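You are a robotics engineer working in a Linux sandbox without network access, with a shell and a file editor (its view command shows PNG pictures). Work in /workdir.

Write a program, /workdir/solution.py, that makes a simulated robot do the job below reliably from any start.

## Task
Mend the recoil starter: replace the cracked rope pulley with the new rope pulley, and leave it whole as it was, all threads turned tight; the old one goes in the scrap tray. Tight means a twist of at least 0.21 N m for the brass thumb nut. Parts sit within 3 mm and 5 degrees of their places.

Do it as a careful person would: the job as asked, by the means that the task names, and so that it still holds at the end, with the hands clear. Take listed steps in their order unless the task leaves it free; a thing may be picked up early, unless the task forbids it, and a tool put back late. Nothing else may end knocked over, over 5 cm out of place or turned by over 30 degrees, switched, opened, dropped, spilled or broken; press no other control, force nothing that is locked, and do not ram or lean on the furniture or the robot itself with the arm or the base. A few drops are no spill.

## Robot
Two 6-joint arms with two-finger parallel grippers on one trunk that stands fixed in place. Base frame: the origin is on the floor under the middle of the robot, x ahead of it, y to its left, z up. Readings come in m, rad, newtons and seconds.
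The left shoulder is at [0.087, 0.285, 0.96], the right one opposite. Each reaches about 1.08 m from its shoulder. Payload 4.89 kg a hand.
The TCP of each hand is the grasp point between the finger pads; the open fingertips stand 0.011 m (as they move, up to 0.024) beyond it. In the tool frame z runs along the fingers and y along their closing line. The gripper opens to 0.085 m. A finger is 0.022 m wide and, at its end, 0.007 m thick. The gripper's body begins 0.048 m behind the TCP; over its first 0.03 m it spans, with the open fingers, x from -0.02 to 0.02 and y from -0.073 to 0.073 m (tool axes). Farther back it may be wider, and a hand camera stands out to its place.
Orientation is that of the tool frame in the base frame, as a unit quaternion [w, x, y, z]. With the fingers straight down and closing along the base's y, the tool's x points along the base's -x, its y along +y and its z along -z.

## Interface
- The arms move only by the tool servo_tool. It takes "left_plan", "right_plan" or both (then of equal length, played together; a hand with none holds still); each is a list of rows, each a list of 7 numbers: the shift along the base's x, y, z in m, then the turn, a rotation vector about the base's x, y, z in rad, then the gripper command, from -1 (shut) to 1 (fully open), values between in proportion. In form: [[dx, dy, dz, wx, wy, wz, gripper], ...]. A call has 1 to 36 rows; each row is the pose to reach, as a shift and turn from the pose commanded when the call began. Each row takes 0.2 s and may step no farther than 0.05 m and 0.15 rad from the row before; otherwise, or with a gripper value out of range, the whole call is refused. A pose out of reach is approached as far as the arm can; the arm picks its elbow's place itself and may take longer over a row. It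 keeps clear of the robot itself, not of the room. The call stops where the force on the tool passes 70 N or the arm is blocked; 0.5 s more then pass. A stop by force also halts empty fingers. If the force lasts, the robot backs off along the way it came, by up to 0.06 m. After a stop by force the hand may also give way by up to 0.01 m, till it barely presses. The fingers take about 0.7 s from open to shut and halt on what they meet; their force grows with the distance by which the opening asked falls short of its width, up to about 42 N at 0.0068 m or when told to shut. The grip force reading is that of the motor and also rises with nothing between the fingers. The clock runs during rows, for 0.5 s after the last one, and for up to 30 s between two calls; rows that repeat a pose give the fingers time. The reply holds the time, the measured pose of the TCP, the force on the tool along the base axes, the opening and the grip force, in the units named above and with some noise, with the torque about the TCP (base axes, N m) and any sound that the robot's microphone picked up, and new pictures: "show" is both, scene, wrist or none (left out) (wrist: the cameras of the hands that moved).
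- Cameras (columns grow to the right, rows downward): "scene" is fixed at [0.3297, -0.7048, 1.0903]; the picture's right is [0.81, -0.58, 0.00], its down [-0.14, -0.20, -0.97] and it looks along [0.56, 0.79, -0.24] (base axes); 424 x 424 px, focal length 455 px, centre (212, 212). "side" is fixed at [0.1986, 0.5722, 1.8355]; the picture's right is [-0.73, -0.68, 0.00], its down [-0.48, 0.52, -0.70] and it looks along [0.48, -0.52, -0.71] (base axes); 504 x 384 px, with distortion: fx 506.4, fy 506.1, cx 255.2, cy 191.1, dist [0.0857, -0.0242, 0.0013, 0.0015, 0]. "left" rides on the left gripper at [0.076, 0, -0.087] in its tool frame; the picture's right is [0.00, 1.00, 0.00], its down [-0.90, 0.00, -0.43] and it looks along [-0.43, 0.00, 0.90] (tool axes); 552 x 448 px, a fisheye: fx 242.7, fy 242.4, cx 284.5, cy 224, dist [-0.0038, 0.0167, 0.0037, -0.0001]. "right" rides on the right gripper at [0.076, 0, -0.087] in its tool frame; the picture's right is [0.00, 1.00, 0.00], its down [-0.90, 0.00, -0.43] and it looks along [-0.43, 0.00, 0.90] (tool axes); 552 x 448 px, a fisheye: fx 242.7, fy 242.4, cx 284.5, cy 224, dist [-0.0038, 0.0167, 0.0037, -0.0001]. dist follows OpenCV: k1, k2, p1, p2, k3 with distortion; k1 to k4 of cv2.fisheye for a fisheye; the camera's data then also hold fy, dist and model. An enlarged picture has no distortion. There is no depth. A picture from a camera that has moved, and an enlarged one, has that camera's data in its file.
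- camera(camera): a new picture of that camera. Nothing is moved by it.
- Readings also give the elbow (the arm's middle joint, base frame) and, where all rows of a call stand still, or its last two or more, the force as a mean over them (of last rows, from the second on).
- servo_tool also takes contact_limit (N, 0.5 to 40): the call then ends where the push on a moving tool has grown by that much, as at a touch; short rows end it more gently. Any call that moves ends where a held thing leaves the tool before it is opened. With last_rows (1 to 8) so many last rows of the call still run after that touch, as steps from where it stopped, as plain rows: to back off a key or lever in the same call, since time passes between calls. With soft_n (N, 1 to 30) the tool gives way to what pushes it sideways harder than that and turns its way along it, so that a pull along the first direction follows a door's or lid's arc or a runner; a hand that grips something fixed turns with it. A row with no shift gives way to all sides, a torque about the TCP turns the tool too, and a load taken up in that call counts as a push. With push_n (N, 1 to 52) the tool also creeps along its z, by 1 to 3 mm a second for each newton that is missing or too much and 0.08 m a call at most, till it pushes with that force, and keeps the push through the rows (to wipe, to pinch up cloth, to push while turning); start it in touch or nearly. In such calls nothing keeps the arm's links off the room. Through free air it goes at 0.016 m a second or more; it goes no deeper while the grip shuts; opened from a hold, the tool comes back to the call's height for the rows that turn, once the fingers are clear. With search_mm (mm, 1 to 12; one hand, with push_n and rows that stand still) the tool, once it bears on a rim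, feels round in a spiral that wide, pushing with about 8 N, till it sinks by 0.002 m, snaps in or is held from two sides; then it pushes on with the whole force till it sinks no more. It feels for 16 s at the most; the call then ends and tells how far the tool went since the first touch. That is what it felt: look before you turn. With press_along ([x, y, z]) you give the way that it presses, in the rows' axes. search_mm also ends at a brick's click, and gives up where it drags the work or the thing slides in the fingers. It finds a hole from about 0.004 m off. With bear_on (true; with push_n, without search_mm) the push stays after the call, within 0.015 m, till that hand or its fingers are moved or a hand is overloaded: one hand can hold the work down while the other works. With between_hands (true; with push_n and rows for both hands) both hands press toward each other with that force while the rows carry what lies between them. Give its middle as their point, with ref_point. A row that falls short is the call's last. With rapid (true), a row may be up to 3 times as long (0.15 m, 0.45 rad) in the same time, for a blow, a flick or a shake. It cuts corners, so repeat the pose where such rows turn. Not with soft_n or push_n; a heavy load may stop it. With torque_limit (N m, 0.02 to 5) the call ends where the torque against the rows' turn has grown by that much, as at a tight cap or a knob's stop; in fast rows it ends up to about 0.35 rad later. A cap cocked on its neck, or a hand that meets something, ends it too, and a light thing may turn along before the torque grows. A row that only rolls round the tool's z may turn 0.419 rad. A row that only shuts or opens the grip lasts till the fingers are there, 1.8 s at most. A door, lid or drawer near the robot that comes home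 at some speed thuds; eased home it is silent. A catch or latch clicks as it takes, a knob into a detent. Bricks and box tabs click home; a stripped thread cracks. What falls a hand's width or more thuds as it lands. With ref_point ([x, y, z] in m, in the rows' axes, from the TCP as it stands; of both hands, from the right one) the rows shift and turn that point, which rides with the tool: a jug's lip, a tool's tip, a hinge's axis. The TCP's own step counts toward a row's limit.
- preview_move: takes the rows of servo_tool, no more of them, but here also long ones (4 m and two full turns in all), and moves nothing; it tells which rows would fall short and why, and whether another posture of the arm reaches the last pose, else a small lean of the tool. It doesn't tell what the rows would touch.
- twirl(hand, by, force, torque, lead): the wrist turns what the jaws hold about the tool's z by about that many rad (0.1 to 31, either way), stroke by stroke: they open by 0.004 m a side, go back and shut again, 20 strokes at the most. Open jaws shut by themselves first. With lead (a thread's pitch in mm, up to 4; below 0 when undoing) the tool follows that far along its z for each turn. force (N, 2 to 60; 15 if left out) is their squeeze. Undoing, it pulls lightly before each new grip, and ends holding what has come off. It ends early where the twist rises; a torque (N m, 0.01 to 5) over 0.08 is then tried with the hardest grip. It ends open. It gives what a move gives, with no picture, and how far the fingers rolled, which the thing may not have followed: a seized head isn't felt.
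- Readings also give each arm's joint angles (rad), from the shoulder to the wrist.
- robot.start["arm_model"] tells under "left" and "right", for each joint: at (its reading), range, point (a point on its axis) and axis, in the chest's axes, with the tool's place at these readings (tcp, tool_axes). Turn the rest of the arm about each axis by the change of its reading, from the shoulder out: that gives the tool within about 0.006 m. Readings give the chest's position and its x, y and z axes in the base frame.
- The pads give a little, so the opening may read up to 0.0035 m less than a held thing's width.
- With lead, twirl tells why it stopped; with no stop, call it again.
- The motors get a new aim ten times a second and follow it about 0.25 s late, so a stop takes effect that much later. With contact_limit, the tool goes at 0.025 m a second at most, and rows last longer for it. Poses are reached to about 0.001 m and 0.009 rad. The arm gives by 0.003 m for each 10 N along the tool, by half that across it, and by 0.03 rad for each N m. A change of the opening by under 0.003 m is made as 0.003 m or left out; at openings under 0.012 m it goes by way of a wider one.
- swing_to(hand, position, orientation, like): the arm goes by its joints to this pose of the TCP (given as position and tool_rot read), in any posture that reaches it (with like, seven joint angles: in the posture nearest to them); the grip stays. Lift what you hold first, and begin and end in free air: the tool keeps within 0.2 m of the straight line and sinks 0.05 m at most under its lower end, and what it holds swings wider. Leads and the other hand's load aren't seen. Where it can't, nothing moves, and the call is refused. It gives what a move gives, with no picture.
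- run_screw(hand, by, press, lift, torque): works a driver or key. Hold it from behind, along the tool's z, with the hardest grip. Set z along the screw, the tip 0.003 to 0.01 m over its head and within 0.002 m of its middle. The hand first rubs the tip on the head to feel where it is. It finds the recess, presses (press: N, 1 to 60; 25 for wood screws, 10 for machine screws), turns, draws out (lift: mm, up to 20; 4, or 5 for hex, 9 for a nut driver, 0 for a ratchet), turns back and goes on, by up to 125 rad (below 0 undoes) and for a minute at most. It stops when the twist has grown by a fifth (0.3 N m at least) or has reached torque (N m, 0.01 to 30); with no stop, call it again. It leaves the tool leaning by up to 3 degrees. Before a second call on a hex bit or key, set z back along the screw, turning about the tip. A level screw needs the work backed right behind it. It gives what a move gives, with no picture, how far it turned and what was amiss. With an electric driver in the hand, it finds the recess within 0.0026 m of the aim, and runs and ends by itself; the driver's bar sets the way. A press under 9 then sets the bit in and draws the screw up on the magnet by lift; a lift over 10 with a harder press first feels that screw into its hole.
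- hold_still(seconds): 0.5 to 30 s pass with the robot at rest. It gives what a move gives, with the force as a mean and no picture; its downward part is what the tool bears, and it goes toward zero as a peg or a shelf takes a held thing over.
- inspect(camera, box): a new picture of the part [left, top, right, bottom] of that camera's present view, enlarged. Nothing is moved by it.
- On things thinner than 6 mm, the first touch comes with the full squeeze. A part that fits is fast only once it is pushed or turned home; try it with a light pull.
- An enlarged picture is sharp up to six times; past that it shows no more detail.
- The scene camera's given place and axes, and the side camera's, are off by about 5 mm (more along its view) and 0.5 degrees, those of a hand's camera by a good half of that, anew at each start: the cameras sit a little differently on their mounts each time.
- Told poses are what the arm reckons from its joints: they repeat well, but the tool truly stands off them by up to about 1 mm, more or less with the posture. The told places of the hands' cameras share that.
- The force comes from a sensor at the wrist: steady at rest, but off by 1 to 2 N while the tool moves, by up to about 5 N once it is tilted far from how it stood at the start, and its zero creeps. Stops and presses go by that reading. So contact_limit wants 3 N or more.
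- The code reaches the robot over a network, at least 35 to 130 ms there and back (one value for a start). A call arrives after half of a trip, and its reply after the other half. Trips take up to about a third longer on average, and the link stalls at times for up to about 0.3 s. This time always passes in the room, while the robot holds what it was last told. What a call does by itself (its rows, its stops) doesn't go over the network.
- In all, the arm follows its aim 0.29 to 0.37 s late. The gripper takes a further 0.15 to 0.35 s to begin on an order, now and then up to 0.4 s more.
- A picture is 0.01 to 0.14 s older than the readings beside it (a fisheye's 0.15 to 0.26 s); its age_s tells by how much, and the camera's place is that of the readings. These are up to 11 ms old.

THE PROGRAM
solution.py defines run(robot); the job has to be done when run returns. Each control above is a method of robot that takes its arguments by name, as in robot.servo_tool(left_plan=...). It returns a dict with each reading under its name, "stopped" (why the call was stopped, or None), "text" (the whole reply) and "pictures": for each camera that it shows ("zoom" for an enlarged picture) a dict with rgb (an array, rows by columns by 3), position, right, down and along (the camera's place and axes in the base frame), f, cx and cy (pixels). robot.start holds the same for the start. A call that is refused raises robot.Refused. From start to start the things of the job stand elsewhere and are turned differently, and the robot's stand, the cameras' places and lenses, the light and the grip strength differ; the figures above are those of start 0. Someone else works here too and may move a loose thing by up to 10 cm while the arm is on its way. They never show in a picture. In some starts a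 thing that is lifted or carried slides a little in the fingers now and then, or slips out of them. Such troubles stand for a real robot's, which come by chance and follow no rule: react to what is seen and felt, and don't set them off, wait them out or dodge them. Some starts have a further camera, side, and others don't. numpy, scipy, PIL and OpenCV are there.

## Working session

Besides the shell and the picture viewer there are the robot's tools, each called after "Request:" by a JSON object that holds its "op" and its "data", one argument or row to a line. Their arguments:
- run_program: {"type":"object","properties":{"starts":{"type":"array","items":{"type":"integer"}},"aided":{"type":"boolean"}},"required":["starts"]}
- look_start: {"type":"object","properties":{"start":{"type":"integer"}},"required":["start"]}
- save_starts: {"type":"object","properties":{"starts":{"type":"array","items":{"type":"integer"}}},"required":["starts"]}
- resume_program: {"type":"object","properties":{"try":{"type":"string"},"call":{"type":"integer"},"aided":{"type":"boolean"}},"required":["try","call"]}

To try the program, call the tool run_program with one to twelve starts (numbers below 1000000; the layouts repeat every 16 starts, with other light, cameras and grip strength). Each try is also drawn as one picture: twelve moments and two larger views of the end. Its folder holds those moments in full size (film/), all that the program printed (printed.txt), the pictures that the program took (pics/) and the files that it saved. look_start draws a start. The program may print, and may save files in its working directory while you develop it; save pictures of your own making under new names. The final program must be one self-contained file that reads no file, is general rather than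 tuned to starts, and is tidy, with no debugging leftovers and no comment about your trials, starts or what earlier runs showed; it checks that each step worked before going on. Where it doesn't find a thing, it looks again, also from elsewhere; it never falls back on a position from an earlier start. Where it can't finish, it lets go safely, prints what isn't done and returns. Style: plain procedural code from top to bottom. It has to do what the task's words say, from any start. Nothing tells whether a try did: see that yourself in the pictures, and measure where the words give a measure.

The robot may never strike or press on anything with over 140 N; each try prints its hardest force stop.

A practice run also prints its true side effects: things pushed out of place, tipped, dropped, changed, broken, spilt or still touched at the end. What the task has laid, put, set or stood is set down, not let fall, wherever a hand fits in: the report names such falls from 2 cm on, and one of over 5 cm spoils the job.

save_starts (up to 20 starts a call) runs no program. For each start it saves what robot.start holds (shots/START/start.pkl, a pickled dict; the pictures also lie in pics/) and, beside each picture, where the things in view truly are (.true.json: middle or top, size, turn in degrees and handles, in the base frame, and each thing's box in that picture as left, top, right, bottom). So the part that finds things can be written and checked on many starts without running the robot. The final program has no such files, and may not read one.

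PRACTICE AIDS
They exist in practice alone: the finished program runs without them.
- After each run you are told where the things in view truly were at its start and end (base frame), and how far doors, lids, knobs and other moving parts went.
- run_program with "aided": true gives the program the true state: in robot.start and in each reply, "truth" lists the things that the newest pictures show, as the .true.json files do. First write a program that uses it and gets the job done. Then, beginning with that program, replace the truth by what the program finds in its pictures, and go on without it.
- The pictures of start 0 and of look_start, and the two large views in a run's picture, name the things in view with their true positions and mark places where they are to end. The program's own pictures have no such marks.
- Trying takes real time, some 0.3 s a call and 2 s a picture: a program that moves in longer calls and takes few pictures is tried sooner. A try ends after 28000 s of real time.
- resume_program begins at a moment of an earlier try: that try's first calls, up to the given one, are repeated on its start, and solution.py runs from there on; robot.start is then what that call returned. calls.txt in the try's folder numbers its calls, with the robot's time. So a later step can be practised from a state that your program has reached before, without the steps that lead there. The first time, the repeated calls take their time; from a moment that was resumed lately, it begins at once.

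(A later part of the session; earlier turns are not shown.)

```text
start 7: the program ran to its end; ended at 46 s after 27 calls; force stops 0; side effects: none; picture: runs/012_start7/film.png
truly, at the start (base frame, m): new rope pulley middle [0.924, -0.274, 0.766], turned 18.0 degrees; pawl middle [0.864, 0.176, 0.802], turned 28.0 degrees; pawl middle [0.846, 0.204, 0.802], turned -152.0 degrees; friction plate middle [0.855, 0.19, 0.816], turned -90.0 degrees; brass thumb nut middle [0.855, 0.19, 0.83], turned -90.0 degrees; cracked rope pulley middle [0.855, 0.19, 0.786], turned -90.0 degrees; scrap top [0.942, -0.035, 0.75], turned -90.0 degrees; starter housing middle [0.855, 0.19, 0.789], turned -90.0 degrees
truly, at the end (base frame, m): new rope pulley middle [0.684, -0.15, 0.76], turned 18.0 degrees; pawl middle [0.846, 0.204, 0.802], turned -152.0 degrees; friction plate middle [0.855, 0.19, 0.816], turned -90.0 degrees; brass thumb nut middle [0.855, 0.19, 0.83], turned -90.0 degrees; cracked rope pulley middle [0.855, 0.19, 0.786], turned -90.0 degrees; scrap top [0.942, -0.035, 0.75], turned -90.0 degrees; starter board middle [0.855, -0.01, 0.743], turned -90.0 degrees; scrap tray middle [0.942, -0.035, 0.759], turned -90.0 degrees; starter housing middle [0.855, 0.19, 0.789], turned -90.0 degrees
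1, 1.0] T=[-0.02, -0.01, 0.02] w=0.0 gf=33.9 stop=stopped in row 9 (left hand): the force 
move [0.855 0.19  0.9  ] t=19.3 p=[0.8548, 0.1903, 0.8997] yaw=0.00 F=[0.2, 0.0, -0.5] T=[0.0, 0.04, 0.0] w=0.0 gf=32.7 stop=None
move [0.65 0.4  1.  ] t=21.9 p=[0.6496, 0.3997, 0.9994] yaw=0.00 F=[0.3, 0.0, -0.5] T=[0.0, 0.03, 0.02] w=0.0 gf=32.9 stop=None
move [ 0.924  -0.274   0.8575] t=24.2 p=[0.9237, -0.2734, 0.8579] yaw=9.64 F=[-0.3, -0.2, -0.5] T=[0.04, -0.03, -0.01] w=0.0853 gf=0.0 stop=None
    new rope pulley [0.924, -0.274, 0.766] 18.0 0 [0.746, 0.786]
    scrap tray [0.942, -0.035, 0.759] -90.0 0 [0.746, 0.772]
move [ 0.924  -0.274   0.7875] t=25.6 p=[0.9242, -0.2745, 0.7874] yaw=9.64 F=[-0.1, 0.2, 0.0] T=[-0.03, 0.01, 0.0] w=0.0853 gf=0.1 stop=None
grip 0.04 t=27.3 p=[0.9242, -0.2745, 0.7878] yaw=9.52 F=[-0.7, 0.2, 1.5] T=[-0.07, 0.0, 0.02] w=0.0572 gf=40.8 stop=None
move [ 0.924  -0.274   0.8175] t=28.4 p=[0.9236, -0.274, 0.817] yaw=9.52 F=[-0.1, -0.2, -1.9] T=[0.03, -0.01, -0.02] w=0.0572 gf=41.2 stop=None
    new rope pulley [0.923, -0.273, 0.795] 18.0 0 [0.775, 0.816]
move [ 0.685  -0.15    0.8175] t=33.0 p=[0.6857, -0.1502, 0.8174] yaw=9.52 F=[0.3, -0.1, -1.7] T=[0.02, 0.04, 0.0] w=0.0572 gf=40.7 stop=None
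move [ 0.685  -0.15    0.8675] t=34.7 p=[0.6847, -0.1497, 0.8675] yaw=9.52 F=[-0.2, 0.2, -1.9] T=[-0.02, 0.0, -0.03] w=0.0572 gf=40.4 stop=None
    new rope pulley [0.684, -0.149, 0.846] 18.0 0 [0.825, 0.867]
   rel [-0.0003      0.0003      0.00002143] [ 0.6847 -0.1497  0.8675]
move [ 0.685  -0.05    0.8675] t=37.0 p=[0.6849, -0.0495, 0.8675] yaw=9.98 F=[0.0, -0.1, -1.3] T=[0.03, -0.01, -0.02] w=0.0572 gf=40.6 stop=None
move [ 0.685  -0.15    0.8175] t=39.6 p=[0.6846, -0.1501, 0.8176] yaw=9.52 F=[-0.1, 0.3, -1.4] T=[-0.02, 0.0, -0.01] w=0.0572 gf=40.4 stop=None
    new rope pulley [0.684, -0.15, 0.796] 18.0 1 [0.775, 0.817]
   rel [-0.0004     -0.0001      0.00012143] [ 0.6846 -0.1501  0.8176]
move [ 0.685  -0.15    0.7675] t=43.1 p=[0.6851, -0.1505, 0.7817] yaw=9.52 F=[0.3, 0.2, -1.2] T=[-0.02, 0.04, 0.01] w=0.0572 gf=41.2 stop=stopped in row 15 (right hand): the forc
grip 0.085 t=44.6 p=[0.6851, -0.1505, 0.7818] yaw=9.52 F=[0.0, 0.0, -0.4] T=[-0.01, 0.01, 0.0] w=0.0853 gf=0.1 stop=None
move [ 0.6851 -0.1505  0.8618] t=46.1 p=[0.6852, -0.1504, 0.862] yaw=9.52 F=[0.1, 0.3, -0.8] T=[-0.04, 0.0, -0.02] w=0.0853 gf=0.1 stop=None
    new rope pulley [0.684, -0.15, 0.76] 18.0 0 [0.74, 0.78]
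    scrap tray [0.942, -0.035, 0.759] -90.0 0 [0.746, 0.772]

start 8: the program ran to its end; ended at 44 s after 27 calls; force stops 0; side effects: none; picture: runs/012_start8/film.png
truly, at the start (base frame, m): new rope pulley middle [0.784, -0.172, 0.766], turned 136.0 degrees; pawl middle [0.846, 0.254, 0.802], turned -152.0 degrees; friction plate middle [0.855, 0.24, 0.816], turned -90.0 degrees; brass thumb nut middle [0.855, 0.24, 0.83], turned -90.0 degrees; cracked rope pulley middle [0.855, 0.24, 0.786], turned -90.0 degrees; scrap top [0.779, 0.031, 0.75], turned -147.0 degrees; scrap tray middle [0.779, 0.031, 0.759], turned -147.0 degrees
truly, at the end (base frame, m): new rope pulley middle [0.685, -0.15, 0.76], turned 136.0 degrees; pawl middle [0.846, 0.254, 0.802], turned -152.0 degrees; friction plate middle [0.855, 0.24, 0.816], turned -90.0 degrees; brass thumb nut middle [0.855, 0.24, 0.83], turned -90.0 degrees; cracked rope pulley middle [0.855, 0.24, 0.786], turned -90.0 degrees; scrap top [0.779, 0.031, 0.75], turned -147.0 degrees; scrap tray middle [0.779, 0.031, 0.759], turned -147.0 degrees; starter board middle [0.855, 0.04, 0.743], turned -90.0 degrees; starter housing middle [0.855, 0.24, 0.789], turned -90.0 degrees
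.03, 0.02] w=0.0 gf=31.8 stop=stopped in row 10 (left hand): the force
move [0.855 0.24  0.9  ] t=19.8 p=[0.855, 0.2402, 0.8998] yaw=-0.23 F=[0.0, -0.5, -0.5] T=[0.07, 0.01, -0.01] w=0.0 gf=30.9 stop=None
move [0.65 0.4  1.  ] t=22.1 p=[0.6502, 0.3996, 0.9995] yaw=-0.11 F=[0.9, -0.2, 0.7] T=[0.03, 0.13, 0.0] w=0.0 gf=30.6 stop=None
move [ 0.784  -0.172   0.8575] t=24.0 p=[0.7838, -0.1721, 0.8571] yaw=18.76 F=[0.3, 0.1, 0.6] T=[-0.01, 0.04, -0.02] w=0.0852 gf=0.0 stop=None
    new rope pulley [0.784, -0.172, 0.766] 136.0 0 [0.746, 0.786]
    scrap tray [0.779, 0.031, 0.759] -147.0 0 [0.746, 0.772]
move [ 0.784  -0.172   0.7875] t=25.4 p=[0.7839, -0.1724, 0.7881] yaw=18.76 F=[-0.3, 0.4, 1.1] T=[-0.02, -0.03, -0.02] w=0.0852 gf=0.1 stop=None
grip 0.04 t=27.1 p=[0.784, -0.1724, 0.788] yaw=18.76 F=[0.0, 0.2, 1.0] T=[-0.02, -0.07, -0.01] w=0.058 gf=41.8 stop=None
move [ 0.784  -0.172   0.8175] t=28.2 p=[0.784, -0.1716, 0.8171] yaw=19.34 F=[0.0, 0.0, -1.6] T=[-0.01, -0.01, -0.03] w=0.058 gf=41.9 stop=None
    new rope pulley [0.784, -0.172, 0.795] 137.0 1 [0.774, 0.816]
move [ 0.685  -0.15    0.8175] t=30.6 p=[0.6847, -0.1506, 0.8183] yaw=18.76 F=[-0.3, -0.2, -0.3] T=[0.04, -0.05, -0.01] w=0.058 gf=42.1 stop=None
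move [ 0.685  -0.15    0.8675] t=32.3 p=[0.6857, -0.1498, 0.8674] yaw=18.76 F=[-0.8, 0.1, -1.4] T=[-0.02, -0.13, -0.04] w=0.058 gf=41.4 stop=None
    new rope pulley [0.686, -0.15, 0.845] 136.0 0 [0.825, 0.865]
   rel [ 0.0007      0.0002     -0.00007857] [ 0.6857 -0.1498  0.8674]
move [ 0.685  -0.05    0.8675] t=34.7 p=[0.6847, -0.0499, 0.8673] yaw=18.76 F=[-0.3, -0.4, -1.3] T=[0.05, -0.03, -0.03] w=0.058 gf=41.5 stop=None
move [ 0.685  -0.15    0.8175] t=37.2 p=[0.6852, -0.1498, 0.8175] yaw=19.34 F=[-0.5, 0.2, -0.5] T=[-0.03, -0.04, -0.01] w=0.058 gf=41.8 stop=None
    new rope pulley [0.685, -0.15, 0.796] 137.0 0 [0.775, 0.816]
   rel [0.0002     0.0002     0.00002143] [ 0.6852 -0.1498  0.8175]
move [ 0.685  -0.15    0.7675] t=40.7 p=[0.6847, -0.1502, 0.7824] yaw=18.76 F=[0.6, -0.7, -0.5] T=[0.08, 0.1, 0.01] w=0.058 gf=41.8 stop=stopped in row 14 (right hand): the forc
grip 0.085 t=42.3 p=[0.6847, -0.1503, 0.7824] yaw=18.76 F=[0.2, -0.4, 0.8] T=[0.04, 0.04, 0.01] w=0.0852 gf=0.1 stop=None
move [ 0.6847 -0.1503  0.8624] t=43.8 p=[0.6849, -0.1503, 0.8624] yaw=18.76 F=[0.4, 0.1, -0.5] T=[-0.02, 0.05, -0.01] w=0.0852 gf=0.1 stop=None
    new rope pulley [0.685, -0.15, 0.76] 136.0 0 [0.74, 0.78]
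    scrap tray [0.779, 0.031, 0.759] -147.0 0 [0.746, 0.772]

start 9: the program ran to its end; ended at 43 s after 27 calls; force stops 0; side effects: none; picture: runs/012_start9/film.png
truly, at the start (base frame, m): new rope pulley middle [0.82, -0.293, 0.766], turned -119.0 degrees; pawl middle [0.864, 0.126, 0.802], turned 28.0 degrees; friction plate middle [0.855, 0.14, 0.816], turned -90.0 degrees; brass thumb nut middle [0.855, 0.14, 0.83], turned -90.0 degrees; cracked rope pulley middle [0.855, 0.14, 0.786], turned -90.0 degrees; scrap top [0.779, -0.093, 0.75], turned -99.0 degrees; scrap tray middle [0.779, -0.093, 0.759], turned -99.0 degrees; starter board middle [0.855, -0.06, 0.743], turned -90.0 degrees; starter housing middle [0.855, 0.14, 0.789], turned -90.0 degrees
truly, at the end (base frame, m): new rope pulley middle [0.661, -0.148, 0.78], turned -120.0 degrees; pawl middle [0.864, 0.126, 0.802], turned 28.0 degrees; friction plate middle [0.855, 0.14, 0.816], turned -90.0 degrees; brass thumb nut middle [0.855, 0.14, 0.83], turned -90.0 degrees; cracked rope pulley middle [0.855, 0.14, 0.786], turned -90.0 degrees; scrap top [0.779, -0.093, 0.75], turned -99.0 degrees; scrap tray middle [0.779, -0.093, 0.759], turned -99.0 degrees; starter board middle [0.855, -0.06, 0.743], turned -90.0 degrees; starter housing middle [0.855, 0.14, 0.789], turned -90.0 degrees; recoil starter leaflet middle [1.099, -0.013, 0.873], turned -86.0 degrees
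 -0.01, 0.0] w=0.0 gf=35.3 stop=stopped in row 9 (left hand): the force 
move [0.855 0.14  0.9  ] t=19.2 p=[0.8551, 0.1399, 0.8994] yaw=0.23 F=[0.2, -0.2, 0.2] T=[0.02, 0.02, -0.02] w=0.0 gf=35.0 stop=None
move [0.65 0.4  1.  ] t=21.9 p=[0.6497, 0.3999, 0.9999] yaw=0.23 F=[-0.1, -0.7, 0.1] T=[0.09, -0.02, 0.01] w=0.0 gf=35.3 stop=None
move [ 0.82   -0.293   0.8575] t=24.0 p=[0.8203, -0.2938, 0.8575] yaw=9.64 F=[-0.3, -0.1, 0.2] T=[0.02, -0.01, 0.0] w=0.0852 gf=0.0 stop=None
    new rope pulley [0.82, -0.293, 0.766] -119.0 0 [0.746, 0.786]
    scrap tray [0.779, -0.093, 0.759] -99.0 0 [0.746, 0.772]
move [ 0.82   -0.293   0.7875] t=25.4 p=[0.8197, -0.2924, 0.7874] yaw=9.64 F=[-0.2, 0.5, 0.0] T=[-0.06, 0.0, 0.0] w=0.0852 gf=0.1 stop=None
grip 0.04 t=27.2 p=[0.8197, -0.2925, 0.7878] yaw=9.40 F=[-0.8, 0.4, 1.0] T=[-0.12, 0.03, 0.02] w=0.0572 gf=44.9 stop=None
move [ 0.82   -0.293   0.8175] t=28.3 p=[0.8206, -0.2929, 0.8166] yaw=9.40 F=[-0.1, 0.2, -1.2] T=[-0.04, 0.0, -0.02] w=0.0572 gf=45.1 stop=None
    new rope pulley [0.82, -0.293, 0.795] -119.0 1 [0.774, 0.816]
move [ 0.685  -0.15    0.8175] t=32.3 p=[0.6843, -0.1503, 0.8176] yaw=9.40 F=[-0.3, 0.2, -1.4] T=[-0.02, -0.03, 0.02] w=0.0572 gf=44.5 stop=None
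move [ 0.685  -0.15    0.8675] t=34.0 p=[0.6856, -0.1497, 0.8682] yaw=9.40 F=[-0.3, -0.4, -1.4] T=[0.06, -0.03, 0.0] w=0.0572 gf=44.9 stop=None
    new rope pulley [0.686, -0.149, 0.846] -119.0 0 [0.826, 0.866]
   rel [0.0006     0.0003     0.00072143] [ 0.6856 -0.1497  0.8682]
move [ 0.685  -0.05    0.8675] t=36.4 p=[0.6843, -0.0499, 0.8673] yaw=9.87 F=[0.0, 0.1, -1.4] T=[-0.02, 0.0, 0.0] w=0.0572 gf=44.4 stop=None
move [ 0.685  -0.15    0.8175] t=38.9 p=[0.6852, -0.1501, 0.8173] yaw=9.29 F=[-0.5, 0.2, -1.1] T=[-0.04, -0.04, 0.01] w=0.0572 gf=44.9 stop=None
    new rope pulley [0.685, -0.15, 0.796] -119.0 0 [0.775, 0.816]
   rel [ 0.0002     -0.0001     -0.00017857] [ 0.6852 -0.1501  0.8173]
move [ 0.685  -0.15    0.7675] t=40.2 p=[0.6854, -0.1499, 0.8138] yaw=9.29 F=[-0.1, 0.7, -1.4] T=[-0.09, 0.0, 0.01] w=0.0572 gf=44.9 stop=stopped in row 3 (right hand): the force
grip 0.085 t=41.9 p=[0.6854, -0.1498, 0.8138] yaw=9.29 F=[-0.2, 0.5, -0.1] T=[-0.07, -0.01, 0.0] w=0.0852 gf=0.0 stop=None
move [ 0.6854 -0.1498  0.8938] t=43.4 p=[0.6856, -0.1498, 0.8936] yaw=9.29 F=[-0.2, 0.1, -0.3] T=[-0.03, -0.01, -0.01] w=0.0852 gf=0.0 stop=None
    new rope pulley [0.661, -0.148, 0.78] -120.0 22 [0.733, 0.827]
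    scrap tray [0.779, -0.093, 0.759] -99.0 0 [0.746, 0.772]

start 10: the program ran to its end; ended at 47 s after 27 calls; force stops 0; side effects: none; picture: runs/012_start10/film.png
truly, at the start (base frame, m): new rope pulley middle [0.801, -0.216, 0.766], turned 20.0 degrees; pawl middle [0.864, 0.176, 0.802], turned 28.0 degrees; pawl middle [0.846, 0.204, 0.802], turned -152.0 degrees; friction plate middle [0.855, 0.19, 0.816], turned -90.0 degrees; brass thumb nut middle [0.855, 0.19, 0.83], turned -90.0 degrees; cracked rope pulley middle [0.855, 0.19, 0.786], turned -90.0 degrees; scrap top [0.865, -0.03, 0.75], turned -90.0 degrees; scrap tray middle [0.865, -0.03, 0.759], turned -90.0 degrees; starter board middle [0.855, -0.01, 0.743], turned -90.0 degrees
truly, at the end (base frame, m): new rope pulley middle [0.685, -0.151, 0.76], turned 20.0 degrees; pawl middle [0.846, 0.204, 0.802], turned -152.0 degrees; friction plate middle [0.855, 0.19, 0.816], turned -90.0 degrees; brass thumb nut middle [0.855, 0.19, 0.83], turned -90.0 degrees; cracked rope pulley middle [0.855, 0.19, 0.786], turned -90.0 degrees; scrap top [0.865, -0.03, 0.75], turned -90.0 degrees; scrap tray middle [0.865, -0.03, 0.759], turned -90.0 degrees; starter board middle [0.855, -0.01, 0.743], turned -90.0 degrees; starter housing middle [0.855, 0.19, 0.789], turned -90.0 degrees
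.2, 0.9] T=[-0.04, 0.02, 0.02] w=0.0 gf=26.8 stop=stopped in row 9 (left hand): the force 
move [0.855 0.19  0.9  ] t=20.4 p=[0.8549, 0.1901, 0.8998] yaw=0.23 F=[0.4, 0.7, 0.0] T=[-0.11, 0.09, -0.02] w=0.0 gf=29.9 stop=None
move [0.65 0.4  1.  ] t=23.0 p=[0.6502, 0.4002, 0.9998] yaw=0.23 F=[1.1, -0.1, 0.0] T=[0.03, 0.16, -0.03] w=0.0 gf=29.7 stop=None
move [ 0.801  -0.216   0.8575] t=25.0 p=[0.8003, -0.2162, 0.8577] yaw=15.17 F=[0.2, 0.0, 0.1] T=[-0.02, 0.03, -0.01] w=0.0852 gf=0.0 stop=None
    new rope pulley [0.801, -0.216, 0.766] 20.0 0 [0.746, 0.786]
    scrap tray [0.865, -0.03, 0.759] -90.0 0 [0.746, 0.772]
move [ 0.801  -0.216   0.7875] t=26.5 p=[0.8015, -0.216, 0.7876] yaw=15.63 F=[0.1, 0.0, 0.8] T=[-0.01, 0.01, 0.0] w=0.0852 gf=0.1 stop=None
grip 0.04 t=28.3 p=[0.8014, -0.2161, 0.7878] yaw=15.63 F=[-0.1, -0.2, 1.1] T=[0.02, 0.07, -0.02] w=0.0576 gf=37.3 stop=None
move [ 0.801  -0.216   0.8175] t=29.5 p=[0.8009, -0.2159, 0.8171] yaw=15.29 F=[0.3, 0.3, -1.5] T=[-0.05, 0.04, -0.02] w=0.0576 gf=36.8 stop=None
    new rope pulley [0.8, -0.217, 0.795] 20.0 0 [0.775, 0.816]
move [ 0.685  -0.15    0.8175] t=32.5 p=[0.6849, -0.1502, 0.8179] yaw=15.29 F=[0.0, 0.0, -0.9] T=[0.0, -0.02, 0.0] w=0.0576 gf=36.5 stop=None
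move [ 0.685  -0.15    0.8675] t=34.2 p=[0.6853, -0.15, 0.8671] yaw=15.29 F=[0.3, 0.2, -1.7] T=[-0.03, 0.04, -0.01] w=0.0576 gf=37.2 stop=None
    new rope pulley [0.685, -0.151, 0.845] 20.0 0 [0.825, 0.865]
   rel [ 0.0003      0.         -0.00037857] [ 0.6853 -0.15    0.8671]
move [ 0.685  -0.05    0.8675] t=36.8 p=[0.6847, -0.0496, 0.8672] yaw=15.40 F=[0.4, -0.2, -1.3] T=[0.02, 0.05, 0.0] w=0.0576 gf=37.0 stop=None
move [ 0.685  -0.15    0.8175] t=39.4 p=[0.6853, -0.1499, 0.8183] yaw=15.40 F=[0.3, 0.3, -1.2] T=[-0.04, 0.06, 0.0] w=0.0576 gf=36.6 stop=None
    new rope pulley [0.685, -0.151, 0.796] 20.0 1 [0.775, 0.817]
   rel [0.0003     0.0001     0.00082143] [ 0.6853 -0.1499  0.8183]
move [ 0.685  -0.15    0.7675] t=43.0 p=[0.6854, -0.1499, 0.7818] yaw=15.40 F=[0.3, 0.3, 0.9] T=[-0.08, 0.05, -0.01] w=0.0576 gf=36.6 stop=stopped in row 14 (right hand): the forc
grip 0.085 t=44.8 p=[0.6854, -0.1499, 0.7818] yaw=15.40 F=[0.2, 0.2, 0.5] T=[-0.02, 0.03, 0.0] w=0.0852 gf=0.1 stop=None
move [ 0.6854 -0.1499  0.8618] t=46.4 p=[0.685, -0.1499, 0.8617] yaw=15.40 F=[0.3, -0.1, -0.1] T=[0.01, 0.03, -0.01] w=0.0852 gf=0.0 stop=None
    new rope pulley [0.685, -0.151, 0.76] 20.0 0 [0.74, 0.78]
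    scrap tray [0.865, -0.03, 0.759] -90.0 0 [0.746, 0.772]

start 11: the program ran to its end; ended at 49 s after 27 calls; force stops 0; side effects: none; picture: runs/012_start11/film.png
truly, at the start (base frame, m): new rope pulley middle [0.831, -0.273, 0.766], turned 120.0 degrees; pawl middle [0.864, 0.176, 0.802], turned 28.0 degrees; friction plate middle [0.855, 0.19, 0.816], turned -90.0 degrees; brass thumb nut middle [0.855, 0.19, 0.83], turned -90.0 degrees; cracked rope pulley middle [0.855, 0.19, 0.786], turned -90.0 degrees; scrap top [0.825, -0.022, 0.75], turned 41.0 degrees; starter housing middle [0.855, 0.19, 0.789], turned -90.0 degrees; scrap tray middle [0.825, -0.022, 0.759], turned 41.0 degrees; starter board middle [0.855, -0.01, 0.743], turned -90.0 degrees
truly, at the end (base frame, m): new rope pulley middle [0.685, -0.15, 0.76], turned 119.0 degrees; friction plate middle [0.855, 0.19, 0.816], turned -90.0 degrees; brass thumb nut middle [0.855, 0.19, 0.83], turned -90.0 degrees; cracked rope pulley middle [0.855, 0.19, 0.786], turned -90.0 degrees; scrap top [0.825, -0.022, 0.75], turned 41.0 degrees; scrap tray middle [0.825, -0.022, 0.759], turned 41.0 degrees; starter board middle [0.855, -0.01, 0.743], turned -90.0 degrees; starter housing middle [0.855, 0.19, 0.789], turned -90.0 degrees
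6, 0.2] T=[0.09, -0.1, 0.03] w=0.0 gf=27.5 stop=stopped in row 10 (left hand): the force
move [0.855 0.19  0.9  ] t=20.7 p=[0.8555, 0.1909, 0.8997] yaw=-0.11 F=[0.1, 0.2, -0.7] T=[-0.03, 0.01, -0.01] w=0.0 gf=27.4 stop=None
move [0.65 0.4  1.  ] t=23.4 p=[0.6497, 0.4001, 0.9999] yaw=-0.11 F=[0.0, 0.4, 0.1] T=[-0.05, 0.0, -0.01] w=0.0 gf=27.9 stop=None
move [ 0.831  -0.273   0.8575] t=25.6 p=[0.8304, -0.2735, 0.8576] yaw=10.55 F=[0.5, 0.0, 0.1] T=[0.0, 0.07, 0.01] w=0.0851 gf=0.0 stop=None
    new rope pulley [0.831, -0.273, 0.766] 120.0 0 [0.746, 0.786]
    scrap tray [0.825, -0.022, 0.759] 41.0 0 [0.746, 0.772]
move [ 0.831  -0.273   0.7875] t=27.1 p=[0.8315, -0.2728, 0.7875] yaw=11.14 F=[0.0, 0.4, -0.7] T=[-0.05, -0.01, 0.0] w=0.0851 gf=0.0 stop=None
grip 0.04 t=29.1 p=[0.8315, -0.2728, 0.7874] yaw=11.14 F=[0.2, 0.3, -0.3] T=[-0.13, -0.01, 0.0] w=0.057 gf=38.9 stop=None
move [ 0.831  -0.273   0.8175] t=30.4 p=[0.8314, -0.2729, 0.8178] yaw=10.55 F=[0.6, 0.3, -2.7] T=[-0.05, 0.08, 0.0] w=0.057 gf=39.1 stop=None
    new rope pulley [0.831, -0.273, 0.796] 119.0 0 [0.776, 0.816]
move [ 0.685  -0.15    0.8175] t=34.1 p=[0.6846, -0.1503, 0.8172] yaw=10.55 F=[0.6, -0.8, -1.6] T=[0.12, 0.07, 0.01] w=0.057 gf=38.8 stop=None
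move [ 0.685  -0.15    0.8675] t=36.0 p=[0.6856, -0.1504, 0.8678] yaw=11.14 F=[0.6, 0.3, -2.1] T=[-0.06, 0.09, 0.0] w=0.057 gf=38.5 stop=None
    new rope pulley [0.685, -0.15, 0.846] 120.0 0 [0.826, 0.866]
   rel [ 0.0006     -0.0004      0.00032143] [ 0.6856 -0.1504  0.8678]
move [ 0.685  -0.05    0.8675] t=38.8 p=[0.684, -0.0494, 0.8673] yaw=10.55 F=[0.8, 0.0, -1.6] T=[-0.01, 0.11, 0.01] w=0.057 gf=38.4 stop=None
move [ 0.685  -0.15    0.8175] t=41.4 p=[0.6853, -0.1503, 0.8176] yaw=11.14 F=[1.0, 0.0, -1.6] T=[0.0, 0.15, 0.01] w=0.057 gf=38.6 stop=None
    new rope pulley [0.685, -0.15, 0.796] 120.0 0 [0.776, 0.816]
   rel [ 0.0003     -0.0003      0.00012143] [ 0.6853 -0.1503  0.8176]
move [ 0.685  -0.15    0.7675] t=45.1 p=[0.6853, -0.1501, 0.7813] yaw=10.67 F=[0.7, 0.3, -1.1] T=[-0.03, 0.09, 0.01] w=0.057 gf=39.0 stop=stopped in row 15 (right hand): the forc
grip 0.085 t=46.7 p=[0.6854, -0.1501, 0.7813] yaw=10.67 F=[0.4, 0.1, -0.6] T=[-0.02, 0.06, 0.01] w=0.0851 gf=0.1 stop=None
move [ 0.6854 -0.1501  0.8613] t=48.3 p=[0.6858, -0.1502, 0.8611] yaw=10.67 F=[0.1, -0.3, -0.3] T=[0.03, 0.02, 0.01] w=0.0851 gf=0.0 stop=None
    new rope pulley [0.685, -0.15, 0.76] 119.0 0 [0.74, 0.78]
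    scrap tray [0.825, -0.022, 0.759] 41.0 0 [0.746, 0.772]

start 15: the program ran to its end; ended at 47 s after 27 calls; force stops 0; side effects: none; picture: runs/012_start15/film.png
truly, at the start (base frame, m): new rope pulley middle [0.954, -0.298, 0.766], turned -72.0 degrees; pawl middle [0.896, 0.154, 0.802], turned -152.0 degrees; friction plate middle [0.905, 0.14, 0.816], turned -90.0 degrees; brass thumb nut middle [0.905, 0.14, 0.83], turned -90.0 degrees; cracked rope pulley middle [0.905, 0.14, 0.786], turned -90.0 degrees; scrap top [0.969, -0.088, 0.75], turned 74.0 degrees
truly, at the end (base frame, m): new rope pulley middle [0.922, -0.268, 0.766], turned -66.0 degrees; pawl middle [0.896, 0.154, 0.802], turned -152.0 degrees; friction plate middle [0.905, 0.14, 0.816], turned -90.0 degrees; brass thumb nut middle [0.905, 0.14, 0.83], turned -90.0 degrees; cracked rope pulley middle [0.905, 0.14, 0.786], turned -90.0 degrees; scrap top [0.969, -0.088, 0.75], turned 74.0 degrees; starter board middle [0.905, -0.06, 0.743], turned -90.0 degrees; scrap tray middle [0.969, -0.088, 0.759], turned 74.0 degrees; starter housing middle [0.905, 0.14, 0.789], turned -90.0 degrees
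 p=[0.9049, 0.14, 0.862] yaw=0.11 F=[-0.1, -0.1, 0.7] T=[0.03, 0.01, 0.0] w=0.0 gf=34.6 stop=stopped in row 9 (left hand): the force 
move [0.905 0.14  0.9  ] t=19.4 p=[0.905, 0.14, 0.9001] yaw=0.11 F=[0.3, 0.1, -0.4] T=[-0.02, 0.03, 0.0] w=0.0 gf=34.9 stop=None
move [0.65 0.4  1.  ] t=22.2 p=[0.6498, 0.4002, 0.9994] yaw=0.11 F=[0.2, 0.0, 0.1] T=[0.02, 0.02, -0.01] w=0.0 gf=35.0 stop=None
move [ 0.9522 -0.2982  0.8582] t=24.5 p=[0.9518, -0.2984, 0.8581] yaw=7.69 F=[-0.3, -0.3, -0.3] T=[0.04, -0.04, 0.02] w=0.0851 gf=0.0 stop=None
    new rope pulley [0.954, -0.298, 0.766] -72.0 0 [0.746, 0.786]
    scrap tray [0.969, -0.088, 0.759] 74.0 0 [0.746, 0.772]
move [ 0.9522 -0.2982  0.7882] t=25.9 p=[0.9521, -0.2976, 0.7886] yaw=7.68 F=[-0.6, 1.1, 0.6] T=[0.05, -0.01, 0.03] w=0.0851 gf=0.6 stop=None
grip 0.04 t=27.8 p=[0.9524, -0.2952, 0.7999] yaw=7.80 F=[-3.4, 6.2, 18.1] T=[0.64, 0.3, 0.03] w=0.0416 gf=6.2 stop=None
move [ 0.9522 -0.2982  0.8182] t=28.9 p=[0.9527, -0.3013, 0.8069] yaw=7.92 F=[0.4, 0.0, -0.1] T=[-0.02, 0.07, 0.02] w=0.0403 gf=0.0 stop=None
    new rope pulley [0.937, -0.287, 0.766] -73.0 0 [0.746, 0.786]
move [ 0.735  -0.15    0.8182] t=33.4 p=[0.7349, -0.15, 0.8182] yaw=7.34 F=[0.3, 0.0, -0.2] T=[-0.01, 0.03, 0.02] w=0.0403 gf=0.2 stop=None
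move [ 0.735  -0.15    0.8682] t=35.1 p=[0.7346, -0.1499, 0.868] yaw=7.92 F=[0.4, -0.4, -0.7] T=[0.05, 0.04, -0.01] w=0.0403 gf=0.1 stop=None
    new rope pulley [0.922, -0.268, 0.766] -66.0 0 [0.746, 0.786]
   rel [-0.0004      0.0001     -0.00019936] [ 0.7346 -0.1499  0.868 ]
move [ 0.735  -0.05    0.8682] t=37.4 p=[0.7347, -0.0503, 0.8682] yaw=7.92 F=[-0.2, -0.5, -0.3] T=[0.06, -0.03, 0.0] w=0.0403 gf=0.1 stop=None
move [ 0.735  -0.15    0.8182] t=39.9 p=[0.7359, -0.1501, 0.8188] yaw=7.92 F=[0.2, 0.4, 0.1] T=[-0.07, 0.04, 0.02] w=0.0403 gf=0.1 stop=None
    new rope pulley [0.922, -0.268, 0.766] -66.0 0 [0.746, 0.786]
   rel [ 0.0009     -0.0001      0.00060064] [ 0.7359 -0.1501  0.8188]
move [ 0.735  -0.15    0.7682] t=44.2 p=[0.7341, -0.1497, 0.7678] yaw=7.45 F=[0.0, 0.0, 0.0] T=[0.0, 0.01, 0.01] w=0.0403 gf=0.0 stop=None
grip 0.085 t=45.9 p=[0.7347, -0.15, 0.7681] yaw=7.45 F=[0.3, -0.2, -0.4] T=[0.02, 0.04, 0.01] w=0.0851 gf=0.0 stop=None
move [ 0.7347 -0.15    0.8481] t=47.4 p=[0.7346, -0.1498, 0.8482] yaw=7.92 F=[0.1, 0.3, -0.3] T=[-0.05, 0.02, -0.01] w=0.0851 gf=0.1 stop=None
    new rope pulley [0.922, -0.268, 0.766] -66.0 0 [0.746, 0.786]
    scrap tray [0.969, -0.088, 0.759] 74.0 0 [0.746, 0.772]
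```

```bash
cd /workdir; for R in $(ls -d runs/* | tail -12); do echo "== $R"; grep -E "MOVED|rel|new rope|stop=[a-z]" $R/printed.txt | cut -c1-170 | sed 's/yaw=.*w=/w=/' | uniq | tr '\n' ';' | sed 's/  */ /g; s/new rope pulley/N/g'; echo; done
```

```text
== runs/012_start1
 N [0.81, -0.281, 0.766] 106.0 0 [0.746, 0.786];move [0.855 0.19 0.855] t=18.2 p=[0.8552, 0.1897, 0.862] w=0.0 gf=29.9 stop=stopped in row 9 (left hand): the force ; N [0.81, -0.281, 0.766] 106.0 0 [0.746, 0.786]; N [0.81, -0.281, 0.795] 106.0 0 [0.775, 0.815]; N [0.685, -0.15, 0.846] 106.0 0 [0.826, 0.866]; rel [-0.0001 0. 0.00052143] [ 0.6849 -0.15 0.868 ]; N [0.685, -0.151, 0.795] 106.0 0 [0.775, 0.815]; rel [ 0. -0.0006 -0.00057857] [ 0.685 -0.1506 0.8169];move [ 0.685 -0.15 0.7675] t=42.3 p=[0.6847, -0.1503, 0.7818] w=0.0576 gf=40.6 stop=stopped in row 15 (right hand):; N [0.684, -0.15, 0.76] 106.0 0 [0.74, 0.78];
== runs/012_start10
 N [0.801, -0.216, 0.766] 20.0 0 [0.746, 0.786];move [0.855 0.19 0.855] t=19.2 p=[0.8552, 0.1899, 0.8625] w=0.0 gf=26.8 stop=stopped in row 9 (left hand): the force ; N [0.801, -0.216, 0.766] 20.0 0 [0.746, 0.786]; N [0.8, -0.217, 0.795] 20.0 0 [0.775, 0.816]; N [0.685, -0.151, 0.845] 20.0 0 [0.825, 0.865]; rel [ 0.0003 0. -0.00037857] [ 0.6853 -0.15 0.8671]; N [0.685, -0.151, 0.796] 20.0 1 [0.775, 0.817]; rel [0.0003 0.0001 0.00082143] [ 0.6853 -0.1499 0.8183];move [ 0.685 -0.15 0.7675] t=43.0 p=[0.6854, -0.1499, 0.7818] w=0.0576 gf=36.6 stop=stopped in row 14 (right hand):; N [0.685, -0.151, 0.76] 20.0 0 [0.74, 0.78];
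== runs/012_start11
 N [0.831, -0.273, 0.766] 120.0 0 [0.746, 0.786];move [0.855 0.19 0.855] t=19.5 p=[0.8543, 0.1894, 0.8617] w=0.0 gf=27.5 stop=stopped in row 10 (left hand): the force; N [0.831, -0.273, 0.766] 120.0 0 [0.746, 0.786]; N [0.831, -0.273, 0.796] 119.0 0 [0.776, 0.816]; N [0.685, -0.15, 0.846] 120.0 0 [0.826, 0.866]; rel [ 0.0006 -0.0004 0.00032143] [ 0.6856 -0.1504 0.8678]; N [0.685, -0.15, 0.796] 120.0 0 [0.776, 0.816]; rel [ 0.0003 -0.0003 0.00012143] [ 0.6853 -0.1503 0.8176];move [ 0.685 -0.15 0.7675] t=45.1 p=[0.6853, -0.1501, 0.7813] w=0.057 gf=39.0 stop=stopped in row 15 (right hand): ; N [0.685, -0.15, 0.76] 119.0 0 [0.74, 0.78];
== runs/012_start15
 N [0.954, -0.298, 0.766] -72.0 0 [0.746, 0.786];move [0.905 0.14 0.855] t=18.3 p=[0.9049, 0.14, 0.862] w=0.0 gf=34.6 stop=stopped in row 9 (left hand): the force ; N [0.954, -0.298, 0.766] -72.0 0 [0.746, 0.786]; N [0.937, -0.287, 0.766] -73.0 0 [0.746, 0.786]; N [0.922, -0.268, 0.766] -66.0 0 [0.746, 0.786]; rel [-0.0004 0.0001 -0.00019936] [ 0.7346 -0.1499 0.868 ]; N [0.922, -0.268, 0.766] -66.0 0 [0.746, 0.786]; rel [ 0.0009 -0.0001 0.00060064] [ 0.7359 -0.1501 0.8188]; N [0.922, -0.268, 0.766] -66.0 0 [0.746, 0.786];
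== runs/012_start2
 N [0.979, -0.174, 0.766] 176.0 0 [0.746, 0.786];move [0.905 0.29 0.855] t=18.2 p=[0.9049, 0.2899, 0.8621] w=0.0 gf=34.2 stop=stopped in row 10 (left hand): the force; N [0.979, -0.174, 0.766] 176.0 0 [0.746, 0.786]; N [0.979, -0.173, 0.795] 176.0 1 [0.774, 0.816]; N [0.74, -0.148, 0.845] 176.0 0 [0.825, 0.865]; rel [-0.0003 0.0002 -0.00026198] [ 0.7347 -0.1498 0.8689]; N [0.74, -0.148, 0.796] 176.0 0 [0.775, 0.816]; rel [0.0002 0.0002 0.00013802] [ 0.7352 -0.1498 0.8193];move [ 0.735 -0.15 0.7692] t=42.3 p=[0.7348, -0.1499, 0.7888] w=0.0569 gf=43.4 stop=stopped in row 13 (right hand):; N [0.74, -0.148, 0.763] 177.0 3 [0.74, 0.786];
== runs/012_start3
 N [0.908, -0.258, 0.766] 51.0 0 [0.746, 0.786];move [0.855 0.19 0.855] t=18.4 p=[0.855, 0.1901, 0.8621] w=0.0 gf=28.0 stop=stopped in row 9 (left hand): the force ; N [0.908, -0.258, 0.766] 51.0 0 [0.746, 0.786]; N [0.907, -0.259, 0.796] 50.0 1 [0.775, 0.816]; N [0.684, -0.15, 0.846] 51.0 0 [0.825, 0.866]; rel [-0.0001 0. 0.00022143] [ 0.6849 -0.15 0.8677]; N [0.684, -0.151, 0.796] 51.0 0 [0.775, 0.816]; rel [-0.0005 -0.0002 -0.00007857] [ 0.6845 -0.1502 0.8174];move [ 0.685 -0.15 0.7675] t=43.2 p=[0.685, -0.1497, 0.782] w=0.0571 gf=33.8 stop=stopped in row 14 (right hand): ; N [0.684, -0.15, 0.76] 51.0 0 [0.74, 0.78];
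== runs/012_start4
 N [0.797, -0.198, 0.766] -176.0 0 [0.746, 0.786];move [0.855 0.29 0.855] t=19.1 p=[0.8551, 0.2899, 0.8623] w=0.0 gf=34.2 stop=stopped in row 9 (left hand): the force ; N [0.797, -0.198, 0.766] -176.0 0 [0.746, 0.786]; N [0.797, -0.197, 0.794] -176.0 0 [0.774, 0.814]; N [0.685, -0.149, 0.845] -176.0 0 [0.824, 0.865]; rel [-0.0004 0.0001 -0.00037857] [ 0.6846 -0.1499 0.8671]; N [0.685, -0.15, 0.795] -176.0 0 [0.774, 0.815]; rel [ 0.0002 -0.0005 -0.00007857] [ 0.6852 -0.1505 0.8174];move [ 0.685 -0.15 0.7675] t=42.6 p=[0.6853, -0.15, 0.783] w=0.0563 gf=43.0 stop=stopped in row 14 (right hand): th; N [0.685, -0.15, 0.76] -177.0 0 [0.74, 0.78];
== runs/012_start5
 N [0.959, -0.152, 0.766] -162.0 0 [0.746, 0.786];move [0.905 0.24 0.855] t=18.6 p=[0.905, 0.2399, 0.863] w=0.0 gf=30.7 stop=stopped in row 10 (left hand): the force; N [0.959, -0.152, 0.766] -162.0 0 [0.746, 0.786]; N [0.959, -0.152, 0.795] -161.0 0 [0.774, 0.815]; N [0.739, -0.148, 0.846] -161.0 0 [0.826, 0.866]; rel [0.0003 0.0006 0.00071474] [ 0.7353 -0.1494 0.8697]; N [0.738, -0.149, 0.795] -162.0 0 [0.775, 0.816]; rel [-0.0002 0.0003 0.00021474] [ 0.7348 -0.1497 0.8192];move [ 0.735 -0.15 0.769] t=43.0 p=[0.7347, -0.1497, 0.7885] w=0.058 gf=41.0 stop=stopped in row 13 (right hand): t; N [0.739, -0.148, 0.763] -161.0 3 [0.739, 0.787];
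== runs/012_start6
 N [0.81, -0.191, 0.766] 165.0 0 [0.746, 0.786];move [0.905 0.24 0.855] t=18.6 p=[0.905, 0.2398, 0.8609] w=0.0 gf=31.7 stop=stopped in row 10 (left hand): the force; N [0.81, -0.191, 0.766] 165.0 0 [0.746, 0.786]; N [0.809, -0.191, 0.796] 166.0 0 [0.776, 0.816]; N [0.734, -0.15, 0.846] 165.0 0 [0.826, 0.866]; rel [0.0003 0.0003 0.00052143] [ 0.7353 -0.1497 0.868 ]; N [0.734, -0.151, 0.795] 165.0 0 [0.775, 0.815]; rel [-0.0006 -0.0004 -0.00067857] [ 0.7344 -0.1504 0.8168];move [ 0.735 -0.15 0.7675] t=41.0 p=[0.735, -0.1498, 0.7817] w=0.058 gf=41.9 stop=stopped in row 15 (right hand): t; N [0.734, -0.15, 0.76] 165.0 0 [0.74, 0.78];
== runs/012_start7
 N [0.924, -0.274, 0.766] 18.0 0 [0.746, 0.786];move [0.855 0.19 0.855] t=18.2 p=[0.8553, 0.1901, 0.8624] w=0.0 gf=33.9 stop=stopped in row 9 (left hand): the force ; N [0.924, -0.274, 0.766] 18.0 0 [0.746, 0.786]; N [0.923, -0.273, 0.795] 18.0 0 [0.775, 0.816]; N [0.684, -0.149, 0.846] 18.0 0 [0.825, 0.867]; rel [-0.0003 0.0003 0.00002143] [ 0.6847 -0.1497 0.8675]; N [0.684, -0.15, 0.796] 18.0 1 [0.775, 0.817]; rel [-0.0004 -0.0001 0.00012143] [ 0.6846 -0.1501 0.8176];move [ 0.685 -0.15 0.7675] t=43.1 p=[0.6851, -0.1505, 0.7817] w=0.0572 gf=41.2 stop=stopped in row 15 (right hand): ; N [0.684, -0.15, 0.76] 18.0 0 [0.74, 0.78];
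== runs/012_start8
 N [0.784, -0.172, 0.766] 136.0 0 [0.746, 0.786];move [0.855 0.24 0.855] t=18.7 p=[0.8547, 0.2402, 0.862] w=0.0 gf=31.8 stop=stopped in row 10 (left hand): the force; N [0.784, -0.172, 0.766] 136.0 0 [0.746, 0.786]; N [0.784, -0.172, 0.795] 137.0 1 [0.774, 0.816]; N [0.686, -0.15, 0.845] 136.0 0 [0.825, 0.865]; rel [ 0.0007 0.0002 -0.00007857] [ 0.6857 -0.1498 0.8674]; N [0.685, -0.15, 0.796] 137.0 0 [0.775, 0.816]; rel [0.0002 0.0002 0.00002143] [ 0.6852 -0.1498 0.8175];move [ 0.685 -0.15 0.7675] t=40.7 p=[0.6847, -0.1502, 0.7824] w=0.058 gf=41.8 stop=stopped in row 14 (right hand): t; N [0.685, -0.15, 0.76] 136.0 0 [0.74, 0.78];
== runs/012_start9
 N [0.82, -0.293, 0.766] -119.0 0 [0.746, 0.786];move [0.855 0.14 0.855] t=18.1 p=[0.8548, 0.1396, 0.8616] w=0.0 gf=35.3 stop=stopped in row 9 (left hand): the force ; N [0.82, -0.293, 0.766] -119.0 0 [0.746, 0.786]; N [0.82, -0.293, 0.795] -119.0 1 [0.774, 0.816]; N [0.686, -0.149, 0.846] -119.0 0 [0.826, 0.866]; rel [0.0006 0.0003 0.00072143] [ 0.6856 -0.1497 0.8682]; N [0.685, -0.15, 0.796] -119.0 0 [0.775, 0.816]; rel [ 0.0002 -0.0001 -0.00017857] [ 0.6852 -0.1501 0.8173];move [ 0.685 -0.15 0.7675] t=40.2 p=[0.6854, -0.1499, 0.8138] w=0.0572 gf=44.9 stop=stopped in row 3 (right hand): t; N [0.661, -0.148, 0.78] -120.0 22 [0.733, 0.827];
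```

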